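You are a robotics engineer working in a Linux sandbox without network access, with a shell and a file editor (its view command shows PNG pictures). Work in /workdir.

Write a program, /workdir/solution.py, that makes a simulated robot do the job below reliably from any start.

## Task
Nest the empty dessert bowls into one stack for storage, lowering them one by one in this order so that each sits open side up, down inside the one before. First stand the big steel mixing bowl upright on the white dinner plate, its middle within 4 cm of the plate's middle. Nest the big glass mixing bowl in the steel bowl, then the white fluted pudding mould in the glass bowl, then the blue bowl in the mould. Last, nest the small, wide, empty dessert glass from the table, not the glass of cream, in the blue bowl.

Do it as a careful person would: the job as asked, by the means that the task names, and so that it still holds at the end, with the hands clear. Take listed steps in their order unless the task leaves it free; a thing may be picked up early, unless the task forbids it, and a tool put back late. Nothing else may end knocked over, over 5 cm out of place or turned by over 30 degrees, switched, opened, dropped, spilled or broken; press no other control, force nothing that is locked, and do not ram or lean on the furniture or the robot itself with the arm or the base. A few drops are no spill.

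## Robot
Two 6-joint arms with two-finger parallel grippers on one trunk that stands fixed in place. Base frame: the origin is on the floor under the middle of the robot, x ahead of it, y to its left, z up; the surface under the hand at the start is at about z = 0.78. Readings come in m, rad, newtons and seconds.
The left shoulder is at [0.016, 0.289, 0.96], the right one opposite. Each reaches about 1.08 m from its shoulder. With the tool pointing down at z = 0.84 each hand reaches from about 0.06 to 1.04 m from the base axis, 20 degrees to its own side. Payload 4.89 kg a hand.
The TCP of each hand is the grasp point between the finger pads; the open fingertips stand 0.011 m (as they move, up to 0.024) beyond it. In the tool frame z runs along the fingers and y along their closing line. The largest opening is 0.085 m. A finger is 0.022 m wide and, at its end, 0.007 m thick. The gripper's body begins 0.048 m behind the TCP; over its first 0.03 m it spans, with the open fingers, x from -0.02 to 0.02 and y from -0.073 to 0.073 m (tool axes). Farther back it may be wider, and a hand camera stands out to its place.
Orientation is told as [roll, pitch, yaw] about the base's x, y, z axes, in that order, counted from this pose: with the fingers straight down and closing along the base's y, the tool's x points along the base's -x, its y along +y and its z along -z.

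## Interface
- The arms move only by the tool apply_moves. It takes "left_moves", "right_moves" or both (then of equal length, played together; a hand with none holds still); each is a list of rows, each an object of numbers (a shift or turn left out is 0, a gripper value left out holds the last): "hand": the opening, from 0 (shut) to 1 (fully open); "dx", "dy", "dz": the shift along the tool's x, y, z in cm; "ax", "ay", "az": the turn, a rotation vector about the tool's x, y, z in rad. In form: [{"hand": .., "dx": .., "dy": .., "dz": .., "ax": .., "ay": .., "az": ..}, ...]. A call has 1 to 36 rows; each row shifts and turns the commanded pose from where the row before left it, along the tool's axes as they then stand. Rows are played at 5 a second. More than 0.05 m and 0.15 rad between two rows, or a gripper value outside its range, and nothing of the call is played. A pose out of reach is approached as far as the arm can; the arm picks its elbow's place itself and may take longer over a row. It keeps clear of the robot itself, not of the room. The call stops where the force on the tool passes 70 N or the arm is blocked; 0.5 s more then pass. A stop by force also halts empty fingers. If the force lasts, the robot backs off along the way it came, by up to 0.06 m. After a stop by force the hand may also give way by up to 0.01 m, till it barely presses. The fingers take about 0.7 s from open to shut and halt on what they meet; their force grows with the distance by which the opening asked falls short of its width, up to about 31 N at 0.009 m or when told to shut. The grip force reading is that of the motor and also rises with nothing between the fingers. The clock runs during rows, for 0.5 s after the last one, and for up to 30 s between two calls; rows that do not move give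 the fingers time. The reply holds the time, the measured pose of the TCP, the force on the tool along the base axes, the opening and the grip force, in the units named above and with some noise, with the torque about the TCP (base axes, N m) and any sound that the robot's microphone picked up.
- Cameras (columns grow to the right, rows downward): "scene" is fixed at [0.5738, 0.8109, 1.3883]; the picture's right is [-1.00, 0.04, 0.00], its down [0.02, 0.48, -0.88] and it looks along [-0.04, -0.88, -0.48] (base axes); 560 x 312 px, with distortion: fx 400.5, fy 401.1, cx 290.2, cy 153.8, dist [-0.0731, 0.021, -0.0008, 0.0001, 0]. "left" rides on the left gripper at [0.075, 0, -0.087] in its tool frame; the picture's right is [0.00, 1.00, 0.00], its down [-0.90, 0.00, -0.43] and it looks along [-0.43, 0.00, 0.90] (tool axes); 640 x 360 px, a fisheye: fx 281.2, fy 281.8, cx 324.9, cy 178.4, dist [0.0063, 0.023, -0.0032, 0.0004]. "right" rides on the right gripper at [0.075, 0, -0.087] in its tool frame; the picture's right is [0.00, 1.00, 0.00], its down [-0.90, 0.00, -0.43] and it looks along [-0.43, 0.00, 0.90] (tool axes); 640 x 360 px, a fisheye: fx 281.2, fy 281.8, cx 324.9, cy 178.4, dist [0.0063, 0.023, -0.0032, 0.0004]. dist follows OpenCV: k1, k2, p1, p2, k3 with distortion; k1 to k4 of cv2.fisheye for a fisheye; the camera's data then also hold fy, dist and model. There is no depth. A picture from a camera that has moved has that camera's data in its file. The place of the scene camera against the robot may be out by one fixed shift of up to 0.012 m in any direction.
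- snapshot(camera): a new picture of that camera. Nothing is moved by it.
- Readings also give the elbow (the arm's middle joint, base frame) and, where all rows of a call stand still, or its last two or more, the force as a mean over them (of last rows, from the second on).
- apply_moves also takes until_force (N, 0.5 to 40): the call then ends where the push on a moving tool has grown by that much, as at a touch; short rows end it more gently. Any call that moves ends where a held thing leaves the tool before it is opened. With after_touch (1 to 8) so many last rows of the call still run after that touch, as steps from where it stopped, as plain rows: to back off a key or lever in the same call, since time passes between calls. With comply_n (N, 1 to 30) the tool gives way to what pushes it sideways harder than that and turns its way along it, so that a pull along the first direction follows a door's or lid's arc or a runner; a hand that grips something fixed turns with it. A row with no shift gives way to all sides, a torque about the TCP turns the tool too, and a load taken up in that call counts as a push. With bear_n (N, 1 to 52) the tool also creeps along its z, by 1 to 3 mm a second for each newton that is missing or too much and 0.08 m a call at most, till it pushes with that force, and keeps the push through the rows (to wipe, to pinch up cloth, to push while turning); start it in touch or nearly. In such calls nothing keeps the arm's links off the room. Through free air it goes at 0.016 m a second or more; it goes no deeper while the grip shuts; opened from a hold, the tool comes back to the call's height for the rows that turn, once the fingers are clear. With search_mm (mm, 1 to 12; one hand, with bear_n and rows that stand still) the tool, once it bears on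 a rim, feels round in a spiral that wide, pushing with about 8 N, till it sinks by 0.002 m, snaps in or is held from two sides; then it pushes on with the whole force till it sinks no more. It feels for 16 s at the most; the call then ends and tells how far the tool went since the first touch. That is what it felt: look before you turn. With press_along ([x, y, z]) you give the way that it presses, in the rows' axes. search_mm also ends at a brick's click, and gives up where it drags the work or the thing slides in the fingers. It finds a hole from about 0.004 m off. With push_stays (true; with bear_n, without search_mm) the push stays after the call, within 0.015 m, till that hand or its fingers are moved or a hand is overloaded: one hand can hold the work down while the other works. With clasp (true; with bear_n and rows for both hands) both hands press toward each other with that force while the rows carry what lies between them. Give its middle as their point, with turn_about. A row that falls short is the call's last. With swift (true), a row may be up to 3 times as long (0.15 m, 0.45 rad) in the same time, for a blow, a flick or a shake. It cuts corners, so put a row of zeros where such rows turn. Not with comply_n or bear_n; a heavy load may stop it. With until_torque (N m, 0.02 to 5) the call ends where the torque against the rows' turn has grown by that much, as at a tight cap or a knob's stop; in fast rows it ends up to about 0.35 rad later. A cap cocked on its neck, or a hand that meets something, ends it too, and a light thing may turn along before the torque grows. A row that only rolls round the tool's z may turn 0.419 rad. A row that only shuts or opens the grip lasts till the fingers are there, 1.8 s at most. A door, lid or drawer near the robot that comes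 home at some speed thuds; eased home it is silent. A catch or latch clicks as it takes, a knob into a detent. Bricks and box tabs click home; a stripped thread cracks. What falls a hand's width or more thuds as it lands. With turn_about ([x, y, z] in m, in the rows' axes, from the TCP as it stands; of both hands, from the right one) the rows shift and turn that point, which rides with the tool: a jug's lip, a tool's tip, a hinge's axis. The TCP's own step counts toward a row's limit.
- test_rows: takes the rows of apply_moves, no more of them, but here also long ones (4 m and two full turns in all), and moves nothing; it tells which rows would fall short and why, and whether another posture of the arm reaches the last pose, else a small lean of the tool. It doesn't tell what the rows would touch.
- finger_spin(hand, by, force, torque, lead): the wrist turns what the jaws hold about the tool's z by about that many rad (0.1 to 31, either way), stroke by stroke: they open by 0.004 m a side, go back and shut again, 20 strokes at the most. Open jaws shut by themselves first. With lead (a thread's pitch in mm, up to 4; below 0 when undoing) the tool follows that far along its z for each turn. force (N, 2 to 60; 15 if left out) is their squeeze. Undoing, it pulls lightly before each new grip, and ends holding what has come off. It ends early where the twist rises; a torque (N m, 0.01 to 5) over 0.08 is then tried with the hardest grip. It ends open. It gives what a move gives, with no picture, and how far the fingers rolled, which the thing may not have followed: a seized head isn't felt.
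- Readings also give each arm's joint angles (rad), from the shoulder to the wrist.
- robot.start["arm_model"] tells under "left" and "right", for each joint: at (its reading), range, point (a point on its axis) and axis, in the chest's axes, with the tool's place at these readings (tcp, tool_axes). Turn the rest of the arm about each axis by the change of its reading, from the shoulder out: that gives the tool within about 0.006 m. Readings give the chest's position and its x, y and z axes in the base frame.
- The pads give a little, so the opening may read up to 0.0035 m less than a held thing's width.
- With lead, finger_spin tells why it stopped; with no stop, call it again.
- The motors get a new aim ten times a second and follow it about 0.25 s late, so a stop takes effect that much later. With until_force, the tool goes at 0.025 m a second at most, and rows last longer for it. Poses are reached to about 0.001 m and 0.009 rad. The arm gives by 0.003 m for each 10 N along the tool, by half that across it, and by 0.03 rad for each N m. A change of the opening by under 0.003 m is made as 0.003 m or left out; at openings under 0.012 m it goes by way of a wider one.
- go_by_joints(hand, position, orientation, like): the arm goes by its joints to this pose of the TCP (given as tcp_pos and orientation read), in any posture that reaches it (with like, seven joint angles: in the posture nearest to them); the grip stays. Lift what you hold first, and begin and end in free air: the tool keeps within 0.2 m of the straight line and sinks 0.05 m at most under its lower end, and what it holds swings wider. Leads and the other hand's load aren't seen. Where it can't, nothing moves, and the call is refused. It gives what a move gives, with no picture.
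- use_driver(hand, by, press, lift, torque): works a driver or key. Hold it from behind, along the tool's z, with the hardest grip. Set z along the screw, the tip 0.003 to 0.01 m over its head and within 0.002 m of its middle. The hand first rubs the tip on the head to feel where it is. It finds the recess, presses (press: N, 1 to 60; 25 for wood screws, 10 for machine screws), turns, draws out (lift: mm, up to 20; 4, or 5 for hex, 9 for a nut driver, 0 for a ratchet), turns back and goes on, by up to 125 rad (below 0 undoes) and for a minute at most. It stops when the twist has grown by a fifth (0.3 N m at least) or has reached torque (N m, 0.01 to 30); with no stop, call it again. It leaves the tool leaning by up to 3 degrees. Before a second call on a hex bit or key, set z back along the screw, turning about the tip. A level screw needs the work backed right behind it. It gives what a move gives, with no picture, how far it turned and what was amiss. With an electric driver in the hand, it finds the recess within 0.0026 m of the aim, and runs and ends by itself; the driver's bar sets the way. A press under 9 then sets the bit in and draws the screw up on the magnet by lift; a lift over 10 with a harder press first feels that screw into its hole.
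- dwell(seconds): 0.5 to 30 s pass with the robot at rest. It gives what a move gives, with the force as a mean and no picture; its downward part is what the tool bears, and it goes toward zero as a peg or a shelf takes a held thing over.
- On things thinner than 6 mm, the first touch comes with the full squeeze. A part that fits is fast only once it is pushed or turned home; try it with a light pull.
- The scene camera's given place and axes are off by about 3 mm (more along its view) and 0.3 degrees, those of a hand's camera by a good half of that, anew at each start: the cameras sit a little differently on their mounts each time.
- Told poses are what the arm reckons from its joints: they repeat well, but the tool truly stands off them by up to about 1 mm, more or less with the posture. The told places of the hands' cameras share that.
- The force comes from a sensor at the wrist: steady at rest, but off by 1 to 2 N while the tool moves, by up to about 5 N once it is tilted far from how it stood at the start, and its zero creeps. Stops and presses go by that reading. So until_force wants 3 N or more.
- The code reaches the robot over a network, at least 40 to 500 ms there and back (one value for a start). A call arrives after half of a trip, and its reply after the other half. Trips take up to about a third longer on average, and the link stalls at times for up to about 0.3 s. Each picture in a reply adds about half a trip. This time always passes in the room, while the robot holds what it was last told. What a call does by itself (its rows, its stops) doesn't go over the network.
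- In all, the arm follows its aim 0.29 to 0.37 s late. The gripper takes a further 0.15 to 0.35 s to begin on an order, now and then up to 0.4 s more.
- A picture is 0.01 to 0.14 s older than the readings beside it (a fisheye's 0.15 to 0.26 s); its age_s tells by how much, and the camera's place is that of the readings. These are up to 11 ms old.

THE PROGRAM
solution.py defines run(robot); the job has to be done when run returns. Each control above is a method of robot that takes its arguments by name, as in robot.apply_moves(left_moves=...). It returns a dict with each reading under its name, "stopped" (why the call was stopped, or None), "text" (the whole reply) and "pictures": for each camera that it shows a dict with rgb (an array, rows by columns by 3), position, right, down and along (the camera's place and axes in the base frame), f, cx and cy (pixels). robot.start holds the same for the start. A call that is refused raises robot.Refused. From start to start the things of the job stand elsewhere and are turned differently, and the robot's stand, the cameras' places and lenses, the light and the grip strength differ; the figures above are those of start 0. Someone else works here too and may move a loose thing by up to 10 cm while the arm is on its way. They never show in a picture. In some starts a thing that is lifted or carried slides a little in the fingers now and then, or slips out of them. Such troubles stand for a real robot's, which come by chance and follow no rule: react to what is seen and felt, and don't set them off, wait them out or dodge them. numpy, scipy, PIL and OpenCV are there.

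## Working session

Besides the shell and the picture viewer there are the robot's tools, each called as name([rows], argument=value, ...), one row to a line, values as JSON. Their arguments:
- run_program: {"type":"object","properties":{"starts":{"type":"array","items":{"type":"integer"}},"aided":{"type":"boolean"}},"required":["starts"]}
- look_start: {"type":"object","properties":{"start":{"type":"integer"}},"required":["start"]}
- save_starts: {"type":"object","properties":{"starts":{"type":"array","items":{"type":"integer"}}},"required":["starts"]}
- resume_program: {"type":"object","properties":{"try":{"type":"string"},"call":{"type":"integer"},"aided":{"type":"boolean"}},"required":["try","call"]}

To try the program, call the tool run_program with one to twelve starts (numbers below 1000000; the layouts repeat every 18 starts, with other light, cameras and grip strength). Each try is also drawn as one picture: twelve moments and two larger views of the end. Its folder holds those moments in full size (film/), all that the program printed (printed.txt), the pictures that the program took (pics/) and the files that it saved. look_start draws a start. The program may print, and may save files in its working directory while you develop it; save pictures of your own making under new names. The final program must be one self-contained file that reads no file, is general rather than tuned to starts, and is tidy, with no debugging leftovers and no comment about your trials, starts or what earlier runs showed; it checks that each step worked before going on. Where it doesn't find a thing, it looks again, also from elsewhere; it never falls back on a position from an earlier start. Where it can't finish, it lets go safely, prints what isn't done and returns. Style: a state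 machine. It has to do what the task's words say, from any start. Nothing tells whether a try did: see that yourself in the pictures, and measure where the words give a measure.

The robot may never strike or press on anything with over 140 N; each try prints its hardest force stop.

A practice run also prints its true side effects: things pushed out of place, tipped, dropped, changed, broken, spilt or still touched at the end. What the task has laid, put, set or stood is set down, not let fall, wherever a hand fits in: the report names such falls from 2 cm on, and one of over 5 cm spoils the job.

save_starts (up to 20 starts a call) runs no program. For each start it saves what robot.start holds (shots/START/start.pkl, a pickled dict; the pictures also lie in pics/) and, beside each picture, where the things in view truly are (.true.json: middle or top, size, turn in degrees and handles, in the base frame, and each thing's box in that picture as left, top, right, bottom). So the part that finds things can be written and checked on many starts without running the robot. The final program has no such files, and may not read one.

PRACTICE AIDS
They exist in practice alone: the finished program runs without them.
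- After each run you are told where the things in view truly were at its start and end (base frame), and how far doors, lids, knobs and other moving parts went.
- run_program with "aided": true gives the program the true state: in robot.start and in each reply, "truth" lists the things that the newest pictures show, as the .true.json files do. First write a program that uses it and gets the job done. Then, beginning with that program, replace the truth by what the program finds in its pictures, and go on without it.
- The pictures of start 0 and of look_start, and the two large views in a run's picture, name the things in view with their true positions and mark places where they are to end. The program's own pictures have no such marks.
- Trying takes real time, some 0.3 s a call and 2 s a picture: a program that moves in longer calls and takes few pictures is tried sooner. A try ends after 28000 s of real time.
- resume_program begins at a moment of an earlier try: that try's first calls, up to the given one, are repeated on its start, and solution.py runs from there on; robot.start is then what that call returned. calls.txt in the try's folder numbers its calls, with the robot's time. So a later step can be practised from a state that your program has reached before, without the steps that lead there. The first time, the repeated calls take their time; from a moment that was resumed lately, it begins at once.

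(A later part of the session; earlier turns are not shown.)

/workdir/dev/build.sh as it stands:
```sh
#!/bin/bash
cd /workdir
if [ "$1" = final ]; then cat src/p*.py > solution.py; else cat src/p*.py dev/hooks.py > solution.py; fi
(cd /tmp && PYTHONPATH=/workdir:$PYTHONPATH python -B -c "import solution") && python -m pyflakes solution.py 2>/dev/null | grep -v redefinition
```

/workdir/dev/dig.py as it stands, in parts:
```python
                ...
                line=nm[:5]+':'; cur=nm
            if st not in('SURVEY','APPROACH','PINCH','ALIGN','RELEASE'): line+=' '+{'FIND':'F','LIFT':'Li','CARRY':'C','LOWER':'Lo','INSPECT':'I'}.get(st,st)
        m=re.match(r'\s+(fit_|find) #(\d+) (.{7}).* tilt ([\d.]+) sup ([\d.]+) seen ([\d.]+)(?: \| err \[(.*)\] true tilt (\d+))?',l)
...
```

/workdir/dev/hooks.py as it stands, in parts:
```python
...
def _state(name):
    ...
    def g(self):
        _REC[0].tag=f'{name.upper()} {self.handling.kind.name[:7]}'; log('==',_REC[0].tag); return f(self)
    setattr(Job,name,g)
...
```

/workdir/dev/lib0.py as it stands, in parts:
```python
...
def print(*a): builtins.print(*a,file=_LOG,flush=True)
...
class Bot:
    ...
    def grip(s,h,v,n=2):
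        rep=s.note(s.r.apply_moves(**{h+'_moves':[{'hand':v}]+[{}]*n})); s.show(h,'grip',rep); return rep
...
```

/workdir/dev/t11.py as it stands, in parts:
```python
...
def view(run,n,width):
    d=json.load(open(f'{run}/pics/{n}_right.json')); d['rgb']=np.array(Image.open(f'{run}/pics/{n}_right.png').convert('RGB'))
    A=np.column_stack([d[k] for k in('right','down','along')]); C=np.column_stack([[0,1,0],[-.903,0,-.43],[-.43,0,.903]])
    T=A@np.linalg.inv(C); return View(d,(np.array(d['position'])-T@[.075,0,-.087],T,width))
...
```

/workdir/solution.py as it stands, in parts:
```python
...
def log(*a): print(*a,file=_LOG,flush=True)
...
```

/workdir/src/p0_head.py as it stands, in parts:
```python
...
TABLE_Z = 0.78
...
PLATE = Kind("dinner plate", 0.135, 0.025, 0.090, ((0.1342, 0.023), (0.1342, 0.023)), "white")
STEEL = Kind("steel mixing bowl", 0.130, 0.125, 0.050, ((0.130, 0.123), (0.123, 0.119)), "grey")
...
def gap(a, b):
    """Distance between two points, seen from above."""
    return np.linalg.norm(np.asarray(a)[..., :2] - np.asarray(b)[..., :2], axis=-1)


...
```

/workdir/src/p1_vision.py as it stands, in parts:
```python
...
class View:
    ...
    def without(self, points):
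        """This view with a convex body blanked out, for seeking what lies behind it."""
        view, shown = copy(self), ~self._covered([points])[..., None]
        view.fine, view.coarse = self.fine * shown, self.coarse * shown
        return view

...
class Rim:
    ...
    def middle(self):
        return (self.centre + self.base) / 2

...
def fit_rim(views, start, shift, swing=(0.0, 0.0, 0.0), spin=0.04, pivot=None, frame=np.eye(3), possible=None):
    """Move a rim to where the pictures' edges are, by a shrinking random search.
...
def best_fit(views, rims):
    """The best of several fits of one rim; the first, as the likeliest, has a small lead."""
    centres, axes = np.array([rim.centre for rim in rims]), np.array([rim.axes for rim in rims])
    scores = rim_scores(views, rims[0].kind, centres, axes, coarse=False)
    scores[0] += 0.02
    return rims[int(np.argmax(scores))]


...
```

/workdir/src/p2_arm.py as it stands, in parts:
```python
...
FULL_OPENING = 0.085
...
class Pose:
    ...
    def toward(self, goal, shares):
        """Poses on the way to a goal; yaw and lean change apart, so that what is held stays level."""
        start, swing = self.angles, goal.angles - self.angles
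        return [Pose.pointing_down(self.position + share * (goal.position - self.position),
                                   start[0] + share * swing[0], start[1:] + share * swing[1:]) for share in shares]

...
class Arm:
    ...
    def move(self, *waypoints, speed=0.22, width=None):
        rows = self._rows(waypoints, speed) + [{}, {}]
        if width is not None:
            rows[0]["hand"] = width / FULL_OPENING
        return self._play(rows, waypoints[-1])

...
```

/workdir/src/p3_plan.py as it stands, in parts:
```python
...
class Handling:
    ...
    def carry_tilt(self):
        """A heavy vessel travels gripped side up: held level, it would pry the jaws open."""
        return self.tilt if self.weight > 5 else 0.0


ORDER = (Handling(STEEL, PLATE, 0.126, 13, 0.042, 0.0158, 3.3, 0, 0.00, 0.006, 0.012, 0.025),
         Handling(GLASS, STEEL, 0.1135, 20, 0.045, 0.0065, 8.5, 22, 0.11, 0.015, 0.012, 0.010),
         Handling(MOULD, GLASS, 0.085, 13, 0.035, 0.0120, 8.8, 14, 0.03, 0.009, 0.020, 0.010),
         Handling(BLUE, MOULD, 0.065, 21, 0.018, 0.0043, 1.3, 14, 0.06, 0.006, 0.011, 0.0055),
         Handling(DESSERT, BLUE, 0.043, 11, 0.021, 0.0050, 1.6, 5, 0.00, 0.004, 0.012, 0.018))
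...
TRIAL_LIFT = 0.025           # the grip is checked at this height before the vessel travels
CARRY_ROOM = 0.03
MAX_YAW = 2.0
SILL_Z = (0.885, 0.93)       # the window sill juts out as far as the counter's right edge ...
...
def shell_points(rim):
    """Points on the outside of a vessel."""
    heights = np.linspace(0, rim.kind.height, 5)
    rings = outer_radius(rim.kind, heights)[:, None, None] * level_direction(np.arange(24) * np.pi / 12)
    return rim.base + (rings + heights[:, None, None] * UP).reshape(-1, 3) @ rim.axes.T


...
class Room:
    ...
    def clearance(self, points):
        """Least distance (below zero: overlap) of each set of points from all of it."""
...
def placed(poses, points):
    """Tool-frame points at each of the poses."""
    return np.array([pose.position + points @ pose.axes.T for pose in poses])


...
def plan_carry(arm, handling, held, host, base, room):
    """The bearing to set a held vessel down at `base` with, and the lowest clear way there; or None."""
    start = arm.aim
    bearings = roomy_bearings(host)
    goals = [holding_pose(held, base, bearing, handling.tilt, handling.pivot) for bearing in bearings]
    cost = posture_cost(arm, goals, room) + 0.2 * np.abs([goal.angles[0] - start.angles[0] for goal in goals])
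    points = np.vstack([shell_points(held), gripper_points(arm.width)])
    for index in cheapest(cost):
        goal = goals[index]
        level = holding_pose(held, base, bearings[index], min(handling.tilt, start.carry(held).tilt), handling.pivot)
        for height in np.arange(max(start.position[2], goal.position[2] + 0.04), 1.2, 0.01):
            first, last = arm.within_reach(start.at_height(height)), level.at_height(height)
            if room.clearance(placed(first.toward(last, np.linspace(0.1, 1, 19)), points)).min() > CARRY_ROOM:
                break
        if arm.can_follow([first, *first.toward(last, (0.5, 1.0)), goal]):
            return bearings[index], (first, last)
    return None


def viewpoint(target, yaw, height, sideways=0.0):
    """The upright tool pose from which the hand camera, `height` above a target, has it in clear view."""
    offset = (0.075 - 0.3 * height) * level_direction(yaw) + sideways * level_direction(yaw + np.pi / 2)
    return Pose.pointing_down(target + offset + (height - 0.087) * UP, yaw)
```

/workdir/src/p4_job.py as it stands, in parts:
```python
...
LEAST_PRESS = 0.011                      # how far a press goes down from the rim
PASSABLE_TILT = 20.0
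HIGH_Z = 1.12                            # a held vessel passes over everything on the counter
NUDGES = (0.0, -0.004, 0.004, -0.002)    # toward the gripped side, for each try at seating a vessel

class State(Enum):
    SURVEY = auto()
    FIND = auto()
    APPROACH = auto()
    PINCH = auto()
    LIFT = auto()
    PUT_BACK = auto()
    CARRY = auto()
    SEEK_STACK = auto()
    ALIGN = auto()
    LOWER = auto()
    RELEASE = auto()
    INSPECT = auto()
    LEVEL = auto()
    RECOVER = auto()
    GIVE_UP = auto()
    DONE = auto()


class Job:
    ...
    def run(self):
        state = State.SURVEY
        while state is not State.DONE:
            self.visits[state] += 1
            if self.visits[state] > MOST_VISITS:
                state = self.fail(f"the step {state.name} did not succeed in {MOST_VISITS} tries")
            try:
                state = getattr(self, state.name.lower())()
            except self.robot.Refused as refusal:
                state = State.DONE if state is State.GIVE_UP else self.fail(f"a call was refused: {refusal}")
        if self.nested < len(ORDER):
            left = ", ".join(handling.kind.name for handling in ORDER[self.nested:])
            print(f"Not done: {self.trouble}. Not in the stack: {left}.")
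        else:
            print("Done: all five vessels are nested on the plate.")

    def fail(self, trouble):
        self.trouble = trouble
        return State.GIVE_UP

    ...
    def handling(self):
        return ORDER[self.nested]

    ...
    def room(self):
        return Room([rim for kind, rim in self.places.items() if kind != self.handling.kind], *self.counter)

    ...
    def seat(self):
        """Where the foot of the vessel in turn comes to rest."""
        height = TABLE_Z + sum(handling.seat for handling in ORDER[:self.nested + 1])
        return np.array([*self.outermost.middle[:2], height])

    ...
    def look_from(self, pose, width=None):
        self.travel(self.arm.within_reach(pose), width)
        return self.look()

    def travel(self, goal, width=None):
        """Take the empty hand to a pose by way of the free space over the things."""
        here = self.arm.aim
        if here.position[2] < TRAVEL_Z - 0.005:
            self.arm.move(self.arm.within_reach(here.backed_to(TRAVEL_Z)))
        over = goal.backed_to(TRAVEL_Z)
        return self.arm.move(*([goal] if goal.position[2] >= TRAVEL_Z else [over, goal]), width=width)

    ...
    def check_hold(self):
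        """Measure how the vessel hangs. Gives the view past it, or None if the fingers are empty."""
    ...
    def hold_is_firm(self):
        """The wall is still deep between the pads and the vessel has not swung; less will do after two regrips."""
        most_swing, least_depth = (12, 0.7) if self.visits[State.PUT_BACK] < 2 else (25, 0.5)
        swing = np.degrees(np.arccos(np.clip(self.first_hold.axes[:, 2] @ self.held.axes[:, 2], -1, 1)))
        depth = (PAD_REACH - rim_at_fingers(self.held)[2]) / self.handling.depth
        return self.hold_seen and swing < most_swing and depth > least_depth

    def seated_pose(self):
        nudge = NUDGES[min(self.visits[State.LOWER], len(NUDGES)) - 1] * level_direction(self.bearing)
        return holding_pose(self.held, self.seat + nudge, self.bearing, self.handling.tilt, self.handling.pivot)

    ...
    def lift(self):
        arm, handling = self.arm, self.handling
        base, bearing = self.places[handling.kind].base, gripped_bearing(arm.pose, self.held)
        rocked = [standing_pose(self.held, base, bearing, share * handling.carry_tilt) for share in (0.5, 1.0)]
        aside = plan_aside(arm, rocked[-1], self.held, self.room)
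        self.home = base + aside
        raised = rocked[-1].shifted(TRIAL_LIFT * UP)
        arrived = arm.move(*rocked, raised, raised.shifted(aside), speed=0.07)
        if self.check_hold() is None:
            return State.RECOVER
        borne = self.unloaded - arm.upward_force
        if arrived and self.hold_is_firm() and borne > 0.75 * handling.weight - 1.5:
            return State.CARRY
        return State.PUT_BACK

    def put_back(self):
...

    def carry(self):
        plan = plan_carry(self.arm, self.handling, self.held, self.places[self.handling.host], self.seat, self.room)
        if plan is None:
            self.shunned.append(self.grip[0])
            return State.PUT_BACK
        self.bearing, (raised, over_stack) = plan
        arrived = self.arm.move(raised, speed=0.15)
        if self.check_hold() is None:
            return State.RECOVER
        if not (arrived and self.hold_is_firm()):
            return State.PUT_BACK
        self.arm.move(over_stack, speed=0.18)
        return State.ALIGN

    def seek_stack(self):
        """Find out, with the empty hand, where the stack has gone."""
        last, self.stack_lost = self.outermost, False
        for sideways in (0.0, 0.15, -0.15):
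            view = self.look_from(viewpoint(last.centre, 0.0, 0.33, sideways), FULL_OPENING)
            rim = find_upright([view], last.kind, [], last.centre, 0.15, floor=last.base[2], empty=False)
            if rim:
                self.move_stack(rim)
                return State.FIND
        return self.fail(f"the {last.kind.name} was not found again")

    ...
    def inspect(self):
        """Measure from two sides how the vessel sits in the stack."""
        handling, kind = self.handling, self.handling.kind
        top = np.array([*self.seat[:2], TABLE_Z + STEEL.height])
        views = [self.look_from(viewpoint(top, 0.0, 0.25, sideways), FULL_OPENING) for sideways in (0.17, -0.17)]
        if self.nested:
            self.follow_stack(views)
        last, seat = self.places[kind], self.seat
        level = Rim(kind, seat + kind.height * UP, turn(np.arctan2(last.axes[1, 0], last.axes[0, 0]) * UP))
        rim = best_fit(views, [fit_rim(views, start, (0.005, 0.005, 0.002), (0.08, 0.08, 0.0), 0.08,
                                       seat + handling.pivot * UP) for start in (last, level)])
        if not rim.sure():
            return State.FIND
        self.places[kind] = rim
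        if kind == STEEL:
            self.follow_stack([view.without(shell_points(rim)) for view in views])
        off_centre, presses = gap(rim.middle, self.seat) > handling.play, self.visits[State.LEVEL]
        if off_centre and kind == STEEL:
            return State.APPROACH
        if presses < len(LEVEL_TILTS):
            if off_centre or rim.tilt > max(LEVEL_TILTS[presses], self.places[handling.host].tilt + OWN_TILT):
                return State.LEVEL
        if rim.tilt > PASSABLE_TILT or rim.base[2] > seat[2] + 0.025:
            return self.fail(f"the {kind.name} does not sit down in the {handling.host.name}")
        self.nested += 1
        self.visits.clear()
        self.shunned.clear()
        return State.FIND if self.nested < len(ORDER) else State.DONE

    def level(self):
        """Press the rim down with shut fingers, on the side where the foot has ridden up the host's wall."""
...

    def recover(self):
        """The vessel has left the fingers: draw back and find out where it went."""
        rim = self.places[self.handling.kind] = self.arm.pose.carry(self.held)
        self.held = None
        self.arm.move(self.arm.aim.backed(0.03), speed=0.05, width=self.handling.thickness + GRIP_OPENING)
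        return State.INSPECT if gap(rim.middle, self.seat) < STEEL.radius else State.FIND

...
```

```bash
cd /workdir && cut -c1-150 runs/026*/log.txt | grep -v "steel m" | head -60
```

```text
width 0.0269
    fit_ #0 glass m [896 -392 998] tilt 59.3 sup 0.95 seen 0.55 | err [-2.7 -2.1 2.0] true tilt 60
    firm False swing 36.4 at [-0.0 -8.6 -8.2]
== PUT_BACK glass m
  2 t113.6 [842 -344 978] [-34 -0 50] F[0.4 -1.2 -8.6] w26.9 g24 
  3 t117.4 [842 -344 925] [-35 -0 50] F[0.2 -1.6 -8.9] w26.2 g24 row 15 (right hand): TOUCH by as much as was asked; the commanded pose now 
    fit_ #1 glass m [928 -414 895] tilt 20.5 sup 0.93 seen 0.55 | err [-3.2 -0.6 0.1] true tilt 21
  5 t120.5 [844 -346 935] [-30 0 49] F[0.4 -1.2 -8.2] w25.9 g24 
  6 t122.2 [845 -346 935] [-30 0 49] F[-0.9 -0.4 -1.6] w32.0 g1 
  7 t124.2 [848 -348 940] [-30 0 49] F[-2.7 0.4 -0.4] w44.5 g2 
  8 t127.1 [827 -330 988] [-30 0 49] F[0.6 -1.5 -0.5] w43.5 g0 
== FIND glass m
  9 t129.3 [809 -314 1031] [-30 0 49] F[0.8 -1.5 -0.4] w43.5 g0 
  10 t132.7 [878 -402 1095] [0 0 1] F[-0.3 0.1 0.2] w85.1 g0 
    find #2 glass m [889 -382 881] tilt 0.0 sup 0.91 seen 1.00 | err [-2.4 -1.4 0.5] true tilt 0
== APPROACH glass m
    plan_grip (np.float64(3.8397243543875246), -1, 0.0) 0.1s
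  13 t138.3 [791 -464 924] [20 0 -50] F[-1.3 -0.3 0.6] w30.7 g0 
    fit_ #3 glass m [889 -380 881] tilt 0.0 sup 0.96 seen 0.71 | err [-2.1 0.6 0.5] true tilt 0
== PINCH glass m
  15 t141.0 [793 -461 915] [20 0 -50] F[-1.3 -0.8 0.8] w30.7 g0 
  16 t144.6 [808 -448 863] [20 0 -50] F[-1.6 -0.2 0.6] w30.7 g0 
  17 t147.3 [808 -448 862] [19 0 -50] F[-0.2 -0.5 -1.1] w8.0 g24 
== LIFT glass m
    plan_aside [0. 0. 0.] 0.2s
  18 t152.8 [814 -443 944] [-3 1 -50] F[-0.1 -0.5 -8.0] w8.0 g23 
    fit_ #4 glass m [892 -371 920] tilt 22.2 sup 0.94 seen 0.45 | err [-2.4 -1.3 3.0] true tilt 22
    firm True swing 0.5 at [-0.4 -3.5 -19.2]
== CARRY glass m
    plan_carry (np.float64(230.0), '[814 -443 1087]', '[496 -254 1087]') 0.2s
  21 t156.9 [814 -443 1088] [-3 1 -50] F[-0.5 -0.5 -8.3] w8.0 g23 
    fit_ #5 glass m [891 -371 1063] tilt 22.3 sup 0.94 seen 0.45 | err [-2.7 -1.0 3.1] true tilt 22
    firm True swing 0.5 at [-0.4 -3.2 -19.1]
  23 t161.7 [497 -255 1089] [-3 -1 -42] F[-0.2 -0.4 -8.0] w8.0 g22 
== ALIGN glass m
    fit_ #6 glass m [562 -173 1061] tilt 22.6 sup 0.92 seen 0.45 | err [-2.9 0.5 1.3] true tilt 23
  25 t165.4 [498 -252 971] [-2 -1 -44] F[0.1 -0.8 -7.9] w8.0 g23 
== LOWER glass m
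    fit_ #7 glass m [567 -170 944] tilt 22.5 sup 0.94 seen 0.46 | err [-1.4 1.3 0.2] true tilt 22
  27 t167.8 [496 -255 972] [-2 -1 -44] F[0.0 0.1 -8.3] w8.0 g22 
  28 t171.2 [496 -256 930] [-1 -1 -44] F[0.1 0.0 -6.9] w6.7 g23 row 12 (right hand): TOUCH by as much as was asked; the commanded pose now 
== RELEASE glass m
  29 t172.9 [496 -255 932] [-1 -1 -44] F[0.4 0.4 4.5] w12.5 g0 
  30 t174.8 [500 -250 932] [-2 -1 -44] F[-0.9 -2.1 5.3] w25.3 g1 
  31 t177.8 [500 -249 986] [-2 -1 -44] F[0.0 -0.1 -0.1] w25.0 g0 
== INSPECT glass m
  32 t179.4 [500 -247 1030] [-2 -1 -44] F[-0.7 0.0 -0.1] w25.0 g0 
  33 t182.3 [567 1 1067] [-0 0 0] F[-0.3 -0.6 0.5] w85.1 g0 
  35 t186.3 [567 -339 1068] [-0 0 0] F[-0.2 0.5 0.1] w85.1 g0 
    fit_ #9 glass m [567 -175 904] tilt 12.7 sup 0.92 seen 0.92 | err [-1.6 -3.2 0.5] true tilt 13
    fit_ #9 glass m [567 -175 903] tilt 11.5 sup 0.90 seen 0.92 | err [-0.7 -2.0 -0.7] true tilt 13
== LEVEL glass m
  37 t190.8 [493 -256 965] [-0 0 -42] F[-0.1 -0.6 0.8] w0.0 g19 
  38 t195.8 [491 -253 931] [-0 0 -42] F[-0.4 -0.9 3.6] w0.0 g19 
  39 t198.1 [491 -253 949] [-0 0 -42] F[-0.4 -0.4 -0.7] w0.0 g19 
== INSPECT glass m
  40 t200.3 [491 -252 1030] [-0 0 -42] F[-0.1 -0.1 -0.1] w0.0 g19 
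  41 t203.3 [565 -2 1067] [-0 0 -0] F[-0.3 -0.7 0.2] w85.1 g0 
  43 t207.2 [565 -342 1068] [-0 0 -0] F[-0.4 0.1 -0.3] w85.1 g0 
    fit_ #11 glass m [567 -175 902] tilt 3.2 sup 0.89 seen 0.89 | err [-1.3 -3.2 0.5] true tilt 3
```

```bash
cd /workdir && python - <<'E'
def sub(p,old,new):
    s=open(p).read(); assert s.count(old)==1,(p,old); open(p,'w').write(s.replace(old,new))
p='src/p3_plan.py'
sub(p,'''        return self.tilt if self.weight > 5 else 0.0
''','''        return self.tilt if self.weight > 5 else 0.0

    @property
    def carry_room(self):
        """Its distance from other things on the way; a heavy vessel may sag in the fingers."""
        return 0.06 if self.weight > 5 else 0.03
''')
sub(p,'CARRY_ROOM = 0.03\n','')
sub(p,'''            if room.clearance(placed(first.toward(last, np.linspace(0.1, 1, 19)), points)).min() > CARRY_ROOM:
''','''            way = first.toward(last, np.linspace(0.1, 1, 19))
            if room.clearance(placed(way, points)).min() > handling.carry_room:
''')
p='src/p4_job.py'
s=open(p).read()
a=s.index('    def carry(self):'); b=s.index('    def seek_stack(self):')
s=s[:a]+'''    def rise(self):
        way = self.plan_way()
        arrived = way and self.arm.move(way[0], speed=0.12)
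        if self.check_hold() is None:
            return State.RECOVER
        return State.CARRY if arrived and self.hold_is_firm() else State.PUT_BACK

    def carry(self):
        way = self.plan_way()
        if way is None:
            return State.PUT_BACK
        self.arm.move(*way, speed=0.18)
        return State.ALIGN

'''+s[b:]
open(p,'w').write(s)
sub(p,'''1.5:
            return State.CARRY
''','''1.5:
            return State.RISE
''')
sub(p,'    CARRY = auto()\n','    RISE = auto()\n    CARRY = auto()\n')
sub(p,'    RECOVER = auto()\n','    VERIFY = auto()\n    RECOVER = auto()\n')
sub(p,'''    def seated_pose(self):
''','''    def plan_way(self):
        """The first and last pose of the way over to the stack, for the hold as it now is; or None."""
        plan = plan_carry(self.arm, self.handling, self.held, self.places[self.handling.host], self.seat, self.room)
        if plan is None:
            self.shunned.append(self.grip[0])
            return None
        self.bearing, way = plan
        return way

    def seated_pose(self):
''')
sub(p,'''    def travel(self, goal, width=None):
''','''    def look_at_stack(self):
        top = np.array([*self.seat[:2], TABLE_Z + STEEL.height])
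        return [self.look_from(viewpoint(top, 0.0, 0.25, sideways), FULL_OPENING) for sideways in (0.17, -0.17)]

    def travel(self, goal, width=None):
''')
sub(p,'''        top = np.array([*self.seat[:2], TABLE_Z + STEEL.height])
        views = [self.look_from(viewpoint(top, 0.0, 0.25, sideways), FULL_OPENING) for sideways in (0.17, -0.17)]
''','''        views = self.look_at_stack()
''')
sub(p,'else State.DONE\n\n    def level','else State.VERIFY\n\n    def level')
sub(p,'''    def recover(self):
''','''    def verify(self):
        """Last of all, see that the plate's middle is still under the steel bowl."""
        steel, plate = self.places[STEEL], self.places[PLATE]
        views = [view.without(shell_points(steel)) for view in self.look_at_stack()]
        under = replace(plate, centre=np.array([*steel.middle[:2], plate.centre[2]]))
        plate = best_fit(views, [fit_rim(views, start, (0.005, 0.005, 0.0)) for start in (plate, under)])
        if gap(steel.middle, plate.centre) > PLATE_TOLERANCE:
            return self.fail("the steel bowl is no longer on the plate's middle")
        return State.DONE

    def recover(self):
''')
sub(p,'''PASSABLE_TILT = 20.0
''','''PASSABLE_TILT = 20.0
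PLATE_TOLERANCE = 0.04
''')
sub(p,'''        if self.nested < len(ORDER):
            left = ", ".join(handling.kind.name for handling in ORDER[self.nested:])
            print(f"Not done: {self.trouble}. Not in the stack: {left}.")
''','''        if self.trouble:
            left = "".join(f"; the {handling.kind.name} is not in the stack" for handling in ORDER[self.nested:])
            print(f"Not done: {self.trouble}{left}.")
''')
sub('dev/hooks.py',"{self.handling.kind.name[:7]}'","{ORDER[min(self.nested,4)].kind.name[:7]}'")
sub('dev/dig.py',"'CARRY':'C',","'CARRY':'C','RISE':'R',")
E
dev/build.sh
```

```text
(no output)
```

run_program(starts=[3606,4,9,111,112], aided=true)

```text
start 3606: the program ran to its end; ended at 346 s after 161 calls; force stops 0; side effects: none; picture: runs/027_start3606/film.png
truly, at the start (base frame, m): steel mixing bowl middle [0.55, 0.14, 0.842], turned -90.0 degrees; dinner plate middle [0.57, -0.17, 0.792], turned -90.0 degrees; glass mixing bowl middle [0.922, -0.41, 0.83], turned -86.0 degrees; steel bowl top [0.55, 0.14, 0.784], turned -90.0 degrees; fluted pudding mould middle [0.502, -0.465, 0.82], turned 18.0 degrees; glass bowl top [0.922, -0.41, 0.786], turned -86.0 degrees; blue bowl middle [1.089, -0.182, 0.811], turned -77.0 degrees; mould top [0.502, -0.465, 0.785], turned 18.0 degrees; dessert glass middle [0.72, -0.03, 0.811], turned -90.0 degrees
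truly, at the end (base frame, m): steel mixing bowl middle [0.568, -0.17, 0.849], turned -89.0 degrees; dinner plate middle [0.57, -0.17, 0.792], turned -90.0 degrees; glass mixing bowl middle [0.567, -0.17, 0.851], turned -88.0 degrees; steel bowl top [0.568, -0.17, 0.79], turned -89.0 degrees; fluted pudding mould middle [0.568, -0.169, 0.85], turned 29.0 degrees; glass bowl top [0.564, -0.17, 0.806], turned -88.0 degrees; blue bowl middle [0.566, -0.171, 0.845], turned -62.0 degrees; mould top [0.568, -0.169, 0.814], turned 29.0 degrees; dessert glass middle [0.568, -0.17, 0.85], turned -93.0 degrees; blue bowl top [0.566, -0.171, 0.819], turned -62.0 degrees; drinking glass middle [0.808, -0.191, 0.826], turned -90.0 degrees
truly, parts that move: blender speed dial turns from 0 (shut) to 135 (open) degrees: 0 at the start, 0 to 0 on the way, 0 at the end; pulse button slides from 0 (shut) to 3 (open) mm: -0 at the start, -0 to -0 on the way, -0 at the end; jug safety pin slides from 0 (shut) to 5 (open) mm: -0 at the start, -0 to -0 on the way, -0 at the end
Done: all five vessels are nested on the plate.

start 4: the program ran to its end; ended at 359 s after 181 calls; force stops 0; side effects: none; picture: runs/027_start4/film.png
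truly, at the start (base frame, m): steel mixing bowl middle [0.5, 0.19, 0.842], turned -90.0 degrees; dinner plate middle [0.52, -0.12, 0.792], turned -90.0 degrees; glass mixing bowl middle [0.894, -0.41, 0.83], turned 6.0 degrees; steel bowl top [0.5, 0.19, 0.784], turned -90.0 degrees; fluted pudding mould middle [0.53, -0.375, 0.82], turned -3.0 degrees; glass bowl top [0.894, -0.41, 0.786], turned 6.0 degrees; blue bowl middle [1.017, -0.19, 0.811], turned 2.0 degrees; mould top [0.53, -0.375, 0.785], turned -3.0 degrees; dessert glass middle [0.67, 0.02, 0.811], turned -90.0 degrees; blue bowl top [1.017, -0.19, 0.784], turned 2.0 degrees; blender speed dial middle [0.757, 0.059, 0.857], turned to 0.0 degrees (shut 0.0, open 135.0); drinking glass middle [0.758, -0.141, 0.826], turned -90.0 degrees
truly, at the end (base frame, m): steel mixing bowl middle [0.515, -0.117, 0.849], turned -70.0 degrees; dinner plate middle [0.52, -0.12, 0.792], turned -90.0 degrees; glass mixing bowl middle [0.515, -0.117, 0.851], turned 5.0 degrees; steel bowl top [0.515, -0.117, 0.79], turned -70.0 degrees; fluted pudding mould middle [0.516, -0.117, 0.85], turned -30.0 degrees; glass bowl top [0.512, -0.116, 0.806], turned 5.0 degrees; blue bowl middle [0.515, -0.119, 0.845], turned 10.0 degrees; mould top [0.516, -0.117, 0.814], turned -30.0 degrees; dessert glass middle [0.516, -0.119, 0.85], turned -92.0 degrees; blue bowl top [0.515, -0.119, 0.819], turned 10.0 degrees; drinking glass middle [0.758, -0.141, 0.826], turned -90.0 degrees
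truly, parts that move: blender speed dial turns from 0 (shut) to 135 (open) degrees: 0 at the start, 0 to 0 on the way, 0 at the end; pulse button slides from 0 (shut) to 3 (open) mm: -0 at the start, -0 to -0 on the way, -0 at the end; jug safety pin slides from 0 (shut) to 5 (open) mm: -0 at the start, -0 to -0 on the way, -0 at the end
Done: all five vessels are nested on the plate.

start 9: the program ran to its end; ended at 326 s after 167 calls; force stops 0; side effects: none; picture: runs/027_start9/film.png
truly, at the start (base frame, m): steel mixing bowl middle [0.454, 0.239, 0.842], turned -16.0 degrees; dinner plate middle [0.47, -0.12, 0.792], turned -90.0 degrees; glass mixing bowl middle [0.748, -0.329, 0.83], turned -90.0 degrees; steel bowl top [0.454, 0.239, 0.784], turned -16.0 degrees; fluted pudding mould middle [0.503, -0.445, 0.82], turned -6.0 degrees; glass bowl top [0.748, -0.329, 0.786], turned -90.0 degrees; blue bowl middle [0.955, -0.184, 0.811], turned 6.0 degrees; mould top [0.503, -0.445, 0.785], turned -6.0 degrees; dessert glass middle [0.62, 0.02, 0.811], turned -90.0 degrees; blue bowl top [0.955, -0.184, 0.784], turned 6.0 degrees; blender speed dial middle [0.707, 0.059, 0.857], turned to 0.0 degrees (shut 0.0, open 135.0); pulse button middle [0.713, 0.054, 0.818], slid to -0.0 (shut 0.0, open 0.003); teaspoon middle [0.692, 0.274, 0.834], turned -75.0 degrees; small black cup middle [0.698, 0.245, 0.808], turned -90.0 degrees; blender base middle [0.795, 0.059, 0.857], turned -90.0 degrees; drinking glass middle [0.708, -0.141, 0.826], turned -90.0 degrees
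truly, at the end (base frame, m): steel mixing bowl middle [0.467, -0.114, 0.849], turned 13.0 degrees; dinner plate middle [0.47, -0.12, 0.792], turned -90.0 degrees; glass mixing bowl middle [0.467, -0.113, 0.851], turned -112.0 degrees; steel bowl top [0.467, -0.114, 0.79], turned 13.0 degrees; fluted pudding mould middle [0.468, -0.113, 0.85], turned -5.0 degrees; glass bowl top [0.468, -0.111, 0.806], turned -112.0 degrees; blue bowl middle [0.468, -0.115, 0.845], turned 35.0 degrees; mould top [0.471, -0.111, 0.815], turned -5.0 degrees; dessert glass middle [0.463, -0.118, 0.85], turned -93.0 degrees; blue bowl top [0.47, -0.113, 0.819], turned 35.0 degrees; drinking glass middle [0.708, -0.141, 0.826], turned -90.0 degrees
truly, parts that move: blender speed dial turns from 0 (shut) to 135 (open) degrees: 0 at the start, 0 to 0 on the way, 0 at the end; pulse button slides from 0 (shut) to 3 (open) mm: -0 at the start, -0 to -0 on the way, -0 at the end; jug safety pin slides from 0 (shut) to 5 (open) mm: -0 at the start, -0 to -0 on the way, -0 at the end
Done: all five vessels are nested on the plate.

start 111: the program ran to its end; ended at 368 s after 174 calls; force stops 0; side effects: none; picture: runs/027_start111/film.png
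truly, at the start (base frame, m): steel mixing bowl middle [0.576, 0.25, 0.842], turned 110.0 degrees; dinner plate middle [0.57, -0.12, 0.792], turned -90.0 degrees; glass mixing bowl middle [0.828, -0.42, 0.83], turned 88.0 degrees; steel bowl top [0.576, 0.25, 0.784], turned 110.0 degrees; fluted pudding mould middle [0.592, -0.44, 0.82], turned -98.0 degrees; glass bowl top [0.828, -0.42, 0.786], turned 88.0 degrees; blue bowl middle [0.996, -0.163, 0.811], turned -1.0 degrees; mould top [0.592, -0.44, 0.785], turned -98.0 degrees; dessert glass middle [0.72, 0.02, 0.811], turned -90.0 degrees; blender speed dial middle [0.807, 0.059, 0.857], turned to 0.0 degrees (shut 0.0, open 135.0)
truly, at the end (base frame, m): steel mixing bowl middle [0.57, -0.121, 0.849], turned 112.0 degrees; dinner plate middle [0.57, -0.12, 0.792], turned -90.0 degrees; glass mixing bowl middle [0.569, -0.12, 0.851], turned 79.0 degrees; steel bowl top [0.57, -0.121, 0.79], turned 112.0 degrees; fluted pudding mould middle [0.568, -0.119, 0.85], turned -93.0 degrees; glass bowl top [0.566, -0.119, 0.806], turned 79.0 degrees; blue bowl middle [0.567, -0.12, 0.846], turned -9.0 degrees; mould top [0.566, -0.116, 0.815], turned -93.0 degrees; dessert glass middle [0.571, -0.123, 0.85], turned -93.0 degrees; blue bowl top [0.565, -0.118, 0.819], turned -9.0 degrees; drinking glass middle [0.808, -0.14, 0.826], turned -90.0 degrees
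truly, parts that move: blender speed dial turns from 0 (shut) to 135 (open) degrees: 0 at the start, 0 to 0 on the way, 0 at the end; pulse button slides from 0 (shut) to 3 (open) mm: -0 at the start, -0 to -0 on the way, -0 at the end; jug safety pin slides from 0 (shut) to 5 (open) mm: -0 at the start, -0 to -0 on the way, -0 at the end
Done: all five vessels are nested on the plate.

start 112: the program ran to its end; ended at 299 s after 161 calls; force stops 0; side effects: none; picture: runs/027_start112/film.png
truly, at the start (base frame, m): steel mixing bowl middle [0.5, 0.19, 0.842], turned -90.0 degrees; dinner plate middle [0.52, -0.12, 0.792], turned -90.0 degrees; glass mixing bowl middle [0.894, -0.41, 0.83], turned 6.0 degrees; steel bowl top [0.5, 0.19, 0.784], turned -90.0 degrees; fluted pudding mould middle [0.53, -0.375, 0.82], turned -3.0 degrees; glass bowl top [0.894, -0.41, 0.786], turned 6.0 degrees; blue bowl middle [1.017, -0.19, 0.811], turned 2.0 degrees; mould top [0.53, -0.375, 0.785], turned -3.0 degrees; dessert glass middle [0.67, 0.02, 0.811], turned -90.0 degrees; blue bowl top [1.017, -0.19, 0.784], turned 2.0 degrees; blender speed dial middle [0.757, 0.059, 0.857], turned to 0.0 degrees (shut 0.0, open 135.0)
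truly, at the end (base frame, m): steel mixing bowl middle [0.516, -0.119, 0.849], turned -70.0 degrees; dinner plate middle [0.52, -0.12, 0.792], turned -90.0 degrees; glass mixing bowl middle [0.517, -0.119, 0.851], turned 6.0 degrees; steel bowl top [0.516, -0.119, 0.79], turned -70.0 degrees; fluted pudding mould middle [0.518, -0.12, 0.85], turned -27.0 degrees; glass bowl top [0.52, -0.12, 0.806], turned 6.0 degrees; blue bowl middle [0.515, -0.12, 0.845], turned 8.0 degrees; mould top [0.521, -0.122, 0.815], turned -27.0 degrees; dessert glass middle [0.515, -0.124, 0.85], turned -91.0 degrees; blue bowl top [0.518, -0.121, 0.819], turned 8.0 degrees; drinking glass middle [0.758, -0.141, 0.826], turned -90.0 degrees
truly, parts that move: blender speed dial turns from 0 (shut) to 135 (open) degrees: 0 at the start, 0 to 0 on the way, 0 at the end; pulse button slides from 0 (shut) to 3 (open) mm: -0 at the start, -0 to -0 on the way, -0 at the end; jug safety pin slides from 0 (shut) to 5 (open) mm: -0 at the start, -0 to -0 on the way, -0 at the end
Done: all five vessels are nested on the plate.
```

```bash
cd /workdir && python dev/dig.py runs/027_* | sed 's/F<#2[0-9] desse[^>]*>/F/; s/ e\[[-0-9, ]*\])/)/g' | cut -c1-330; grep -h -A6 "== VERIFY" runs/027_*/log.txt | grep fit_ | cut -c1-120 | head -4
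```

```text
## runs/027_start111 Done: all five vessels are nested on the plate.
steel: F b250 Li w16.0 R(b250 z953) C(b250 z953) Lo T898 I(t0/0)(t1/0)
glass: F b140 Li aside w6.1 R(b141 z1105) !@49:row 7 (right hand): the held thing left the tool; the commanded pose is now RECOVER F b180 Li w6.5 R(b151 z1113) C(b151 z1113) Lo T930 F@72[-1.4, -0.7, 5.9] I(t12/11)(t8/11) LEVEL I(t7/2)(t1/2)
flute: F b130 Li aside w11.6 R(b130 z1081) C(b130 z1081) Lo T908 F@108[-5.6, 5.5, 2.8] I(t7/6)(t5/6)
blue : F b230 Li w3.6 R(b223 z1019) C(b223 z1019) Lo T907 I(t6/6)(t6/6)
desse: F b110 Li w5.1 R(b103 z1015) C(b103 z1015) Lo T887 I(t4/6)(t5/6) VERIFY
  end: steel(0,-1,849 t0) glass(-1,0,851 t4) flute(-2,1,850 t6) blue (-3,0,846 t6) desse(1,-3,850 t6)
## runs/027_start112 Done: all five vessels are nested on the plate.
steel: F b250 Li w15.9 R(b270 z951) C(b270 z951) Lo T894 I(t1/0)(t1/0)
glass: F b140 Li w4.1 R(b140 z1111) C(b140 z1111) Lo T934 I(t11/11)(t8/11) LEVEL I(t7/3)(t4/3)
flute: F b358 Li w11.6 R(b331 z1075) C(b331 z1075) Lo T909 I(t12/6)(t5/6)
blue : F b230 Li w3.5 R(b242 z1021) C(b242 z1021) Lo T904 I(t4/6)(t5/6)
desse: F b100 Li w4.3 R(b102 z1019) C(b102 z1019) Lo T900 I(t4/6)(t5/6) VERIFY
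  end: steel(-4,1,849 t0) glass(-3,1,851 t4) flute(-2,0,850 t6) blue (-5,0,845 t6) desse(-5,-4,850 t6)
## runs/027_start3606 Done: all five vessels are nested on the plate.
steel: F b250 Li w16.0 R(b250 z951) C(b250 z951) Lo T897 I(t0/0)(t0/0)
glass: F b140 Li w5.8 R(b140 z1114) C(b140 z1114) Lo T926 I(t16/17)(t13/17) LEVEL I(t4/4)(t2/4)
flute: F b19 Li w11.5 R(b31 z1076) C(b31 z1076) Lo T915 I(t9/1)(t1/1)
blue : F b200+6.0 Li aside w4.5[True sw6.5 z4.5] R(b209 z1028)[True sw6.6 z4.6] C(b209 z1028) Lo T904 I(t4/1)(t1/1)
desse: F b100 Li w4.5 R(b99 z1009) C(b99 z1009) Lo T890 I(t2/1)(t1/1) VERIFY
  end: steel(-2,0,849 t0) glass(-3,0,851 t3) flute(-2,1,850 t1) blue (-4,-1,845 t1) desse(-2,0,850 t1)
## runs/027_start4 Done: all five vessels are nested on the plate.
steel: F b250 Li w16.0 R(b270 z952)[False sw20.4 z-14.6] PUT_BACK T888 F b250 Li w16.0 R(b270 z951) C(b270 z951) Lo T894 I(t0/0)(t0/0)
glass: F b140 Li w6.8 R(b139 z1116) C(b139 z1116) Lo T931 I(t12/13)(t12/13) LEVEL I(t2/2)(t1/2)
flute: F b358 Li w11.6 R(b330 z1078) C(b330 z1078) Lo T912 I(t6/1)(t1/1)
blue : F b230 Li w4.1 R(b240 z1017) C(b240 z1017) Lo T903 I(t4/1)(t1/1)
desse: F b100 Li w4.4 R(b100 z1009) C(b100 z1009) Lo T890 I(t3/1)(t1/1) VERIFY
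  end: steel(-5,3,849 t0) glass(-5,3,851 t3) flute(-4,3,850 t1) blue (-5,1,845 t1) desse(-4,1,850 t1)
## runs/027_start9 Done: all five vessels are nested on the plate.
steel: F b250 Li w17.6[True sw5.9 z-16.5] R(b280 z965)[True sw5.9 z-16.9] C(b280 z965) Lo T888 I(t0/0)(t0/0)
glass: F b170 Li w6.4 R(b151 z1120) C(b151 z1120) Lo T930 I(t14/15)(t12/15) LEVEL I(t6/2)(t2/2)
flute: F b85<#23 flute e[77, -5, 0] t0.0/0 s0.20><#23 flute sup0.20 seen0.75> F b39 Li w11.6 R(b39 z1078) C(b39 z1078) Lo T912 I(t12/5)(t5/5)
blue : F b230 Li w4.4 R(b264 z1022) C(b264 z1022) Lo T906 I(t4/5)(t4/5)
desse: F b90 Li w5.6 R(b92 z1023) C(b92 z1023) Lo T894 I(t6/5)(t6/5) VERIFY
  end: steel(-3,6,849 t0) glass(-3,7,851 t3) flute(-2,7,850 t5) blue (-2,5,845 t5) desse(-7,2,850 t5)
    fit_ #50 dinner  [570 -120 805] tilt 0.0 sup 0.95 seen 0.28 | err [-0.3 -0.5 0.5] true tilt 0
    fit_ #50 dinner  [570 -120 805] tilt 0.0 sup 0.95 seen 0.28 | err [-0.2 -0.5 0.5] true tilt 0
    fit_ #47 dinner  [519 -120 805] tilt 0.0 sup 0.94 seen 0.26 | err [-1.3 0.4 0.5] true tilt 0
    fit_ #47 dinner  [519 -120 805] tilt 0.0 sup 0.94 seen 0.26 | err [-1.4 0.4 0.5] true tilt 0
```

```bash
cd /workdir && grep -B1 -A8 "left the tool" runs/027_start111/log.txt | cut -c1-150; dev/build.sh final; awk 'length>120' solution.py | wc -l; grep -c "log(\|pickle\|truth\|open(" solution.py; cp solution.py dev/final_v3.py; md5sum solution.py
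```

```text
    plan_carry (np.float64(141.0), '[774 -345 1105]', '[486 -52 1105]') 0.4s
  49 t111.4 [773 -345 1068] [3 1 50] F[0.0 -0.7 0.0] w0.0 g27 row 7 (right hand): the held thing left the tool; the commanded pose is now
== RECOVER glass m
  50 t114.0 [774 -345 1098] [3 1 50] F[0.1 -0.4 -0.3] w30.8 g0 
== FIND glass m
  51 t117.1 [829 -400 1093] [-0 0 2] F[0.0 0.0 0.1] w85.1 g0 
    find #15 glass m [761 -324 881] tilt 0.0 sup 0.82 seen 0.71 | err [0.4 -0.7 0.5] true tilt 0
== APPROACH glass m
    plan_grip (np.float64(3.141592653589793), 1, 0.0) 0.2s
  54 t123.8 [633 -324 924] [-20 -0 90] F[0.3 -0.2 1.5] w30.0 g0 
0
0
8948ebc6278848addedc6ac1c07d9f8c  solution.py
```

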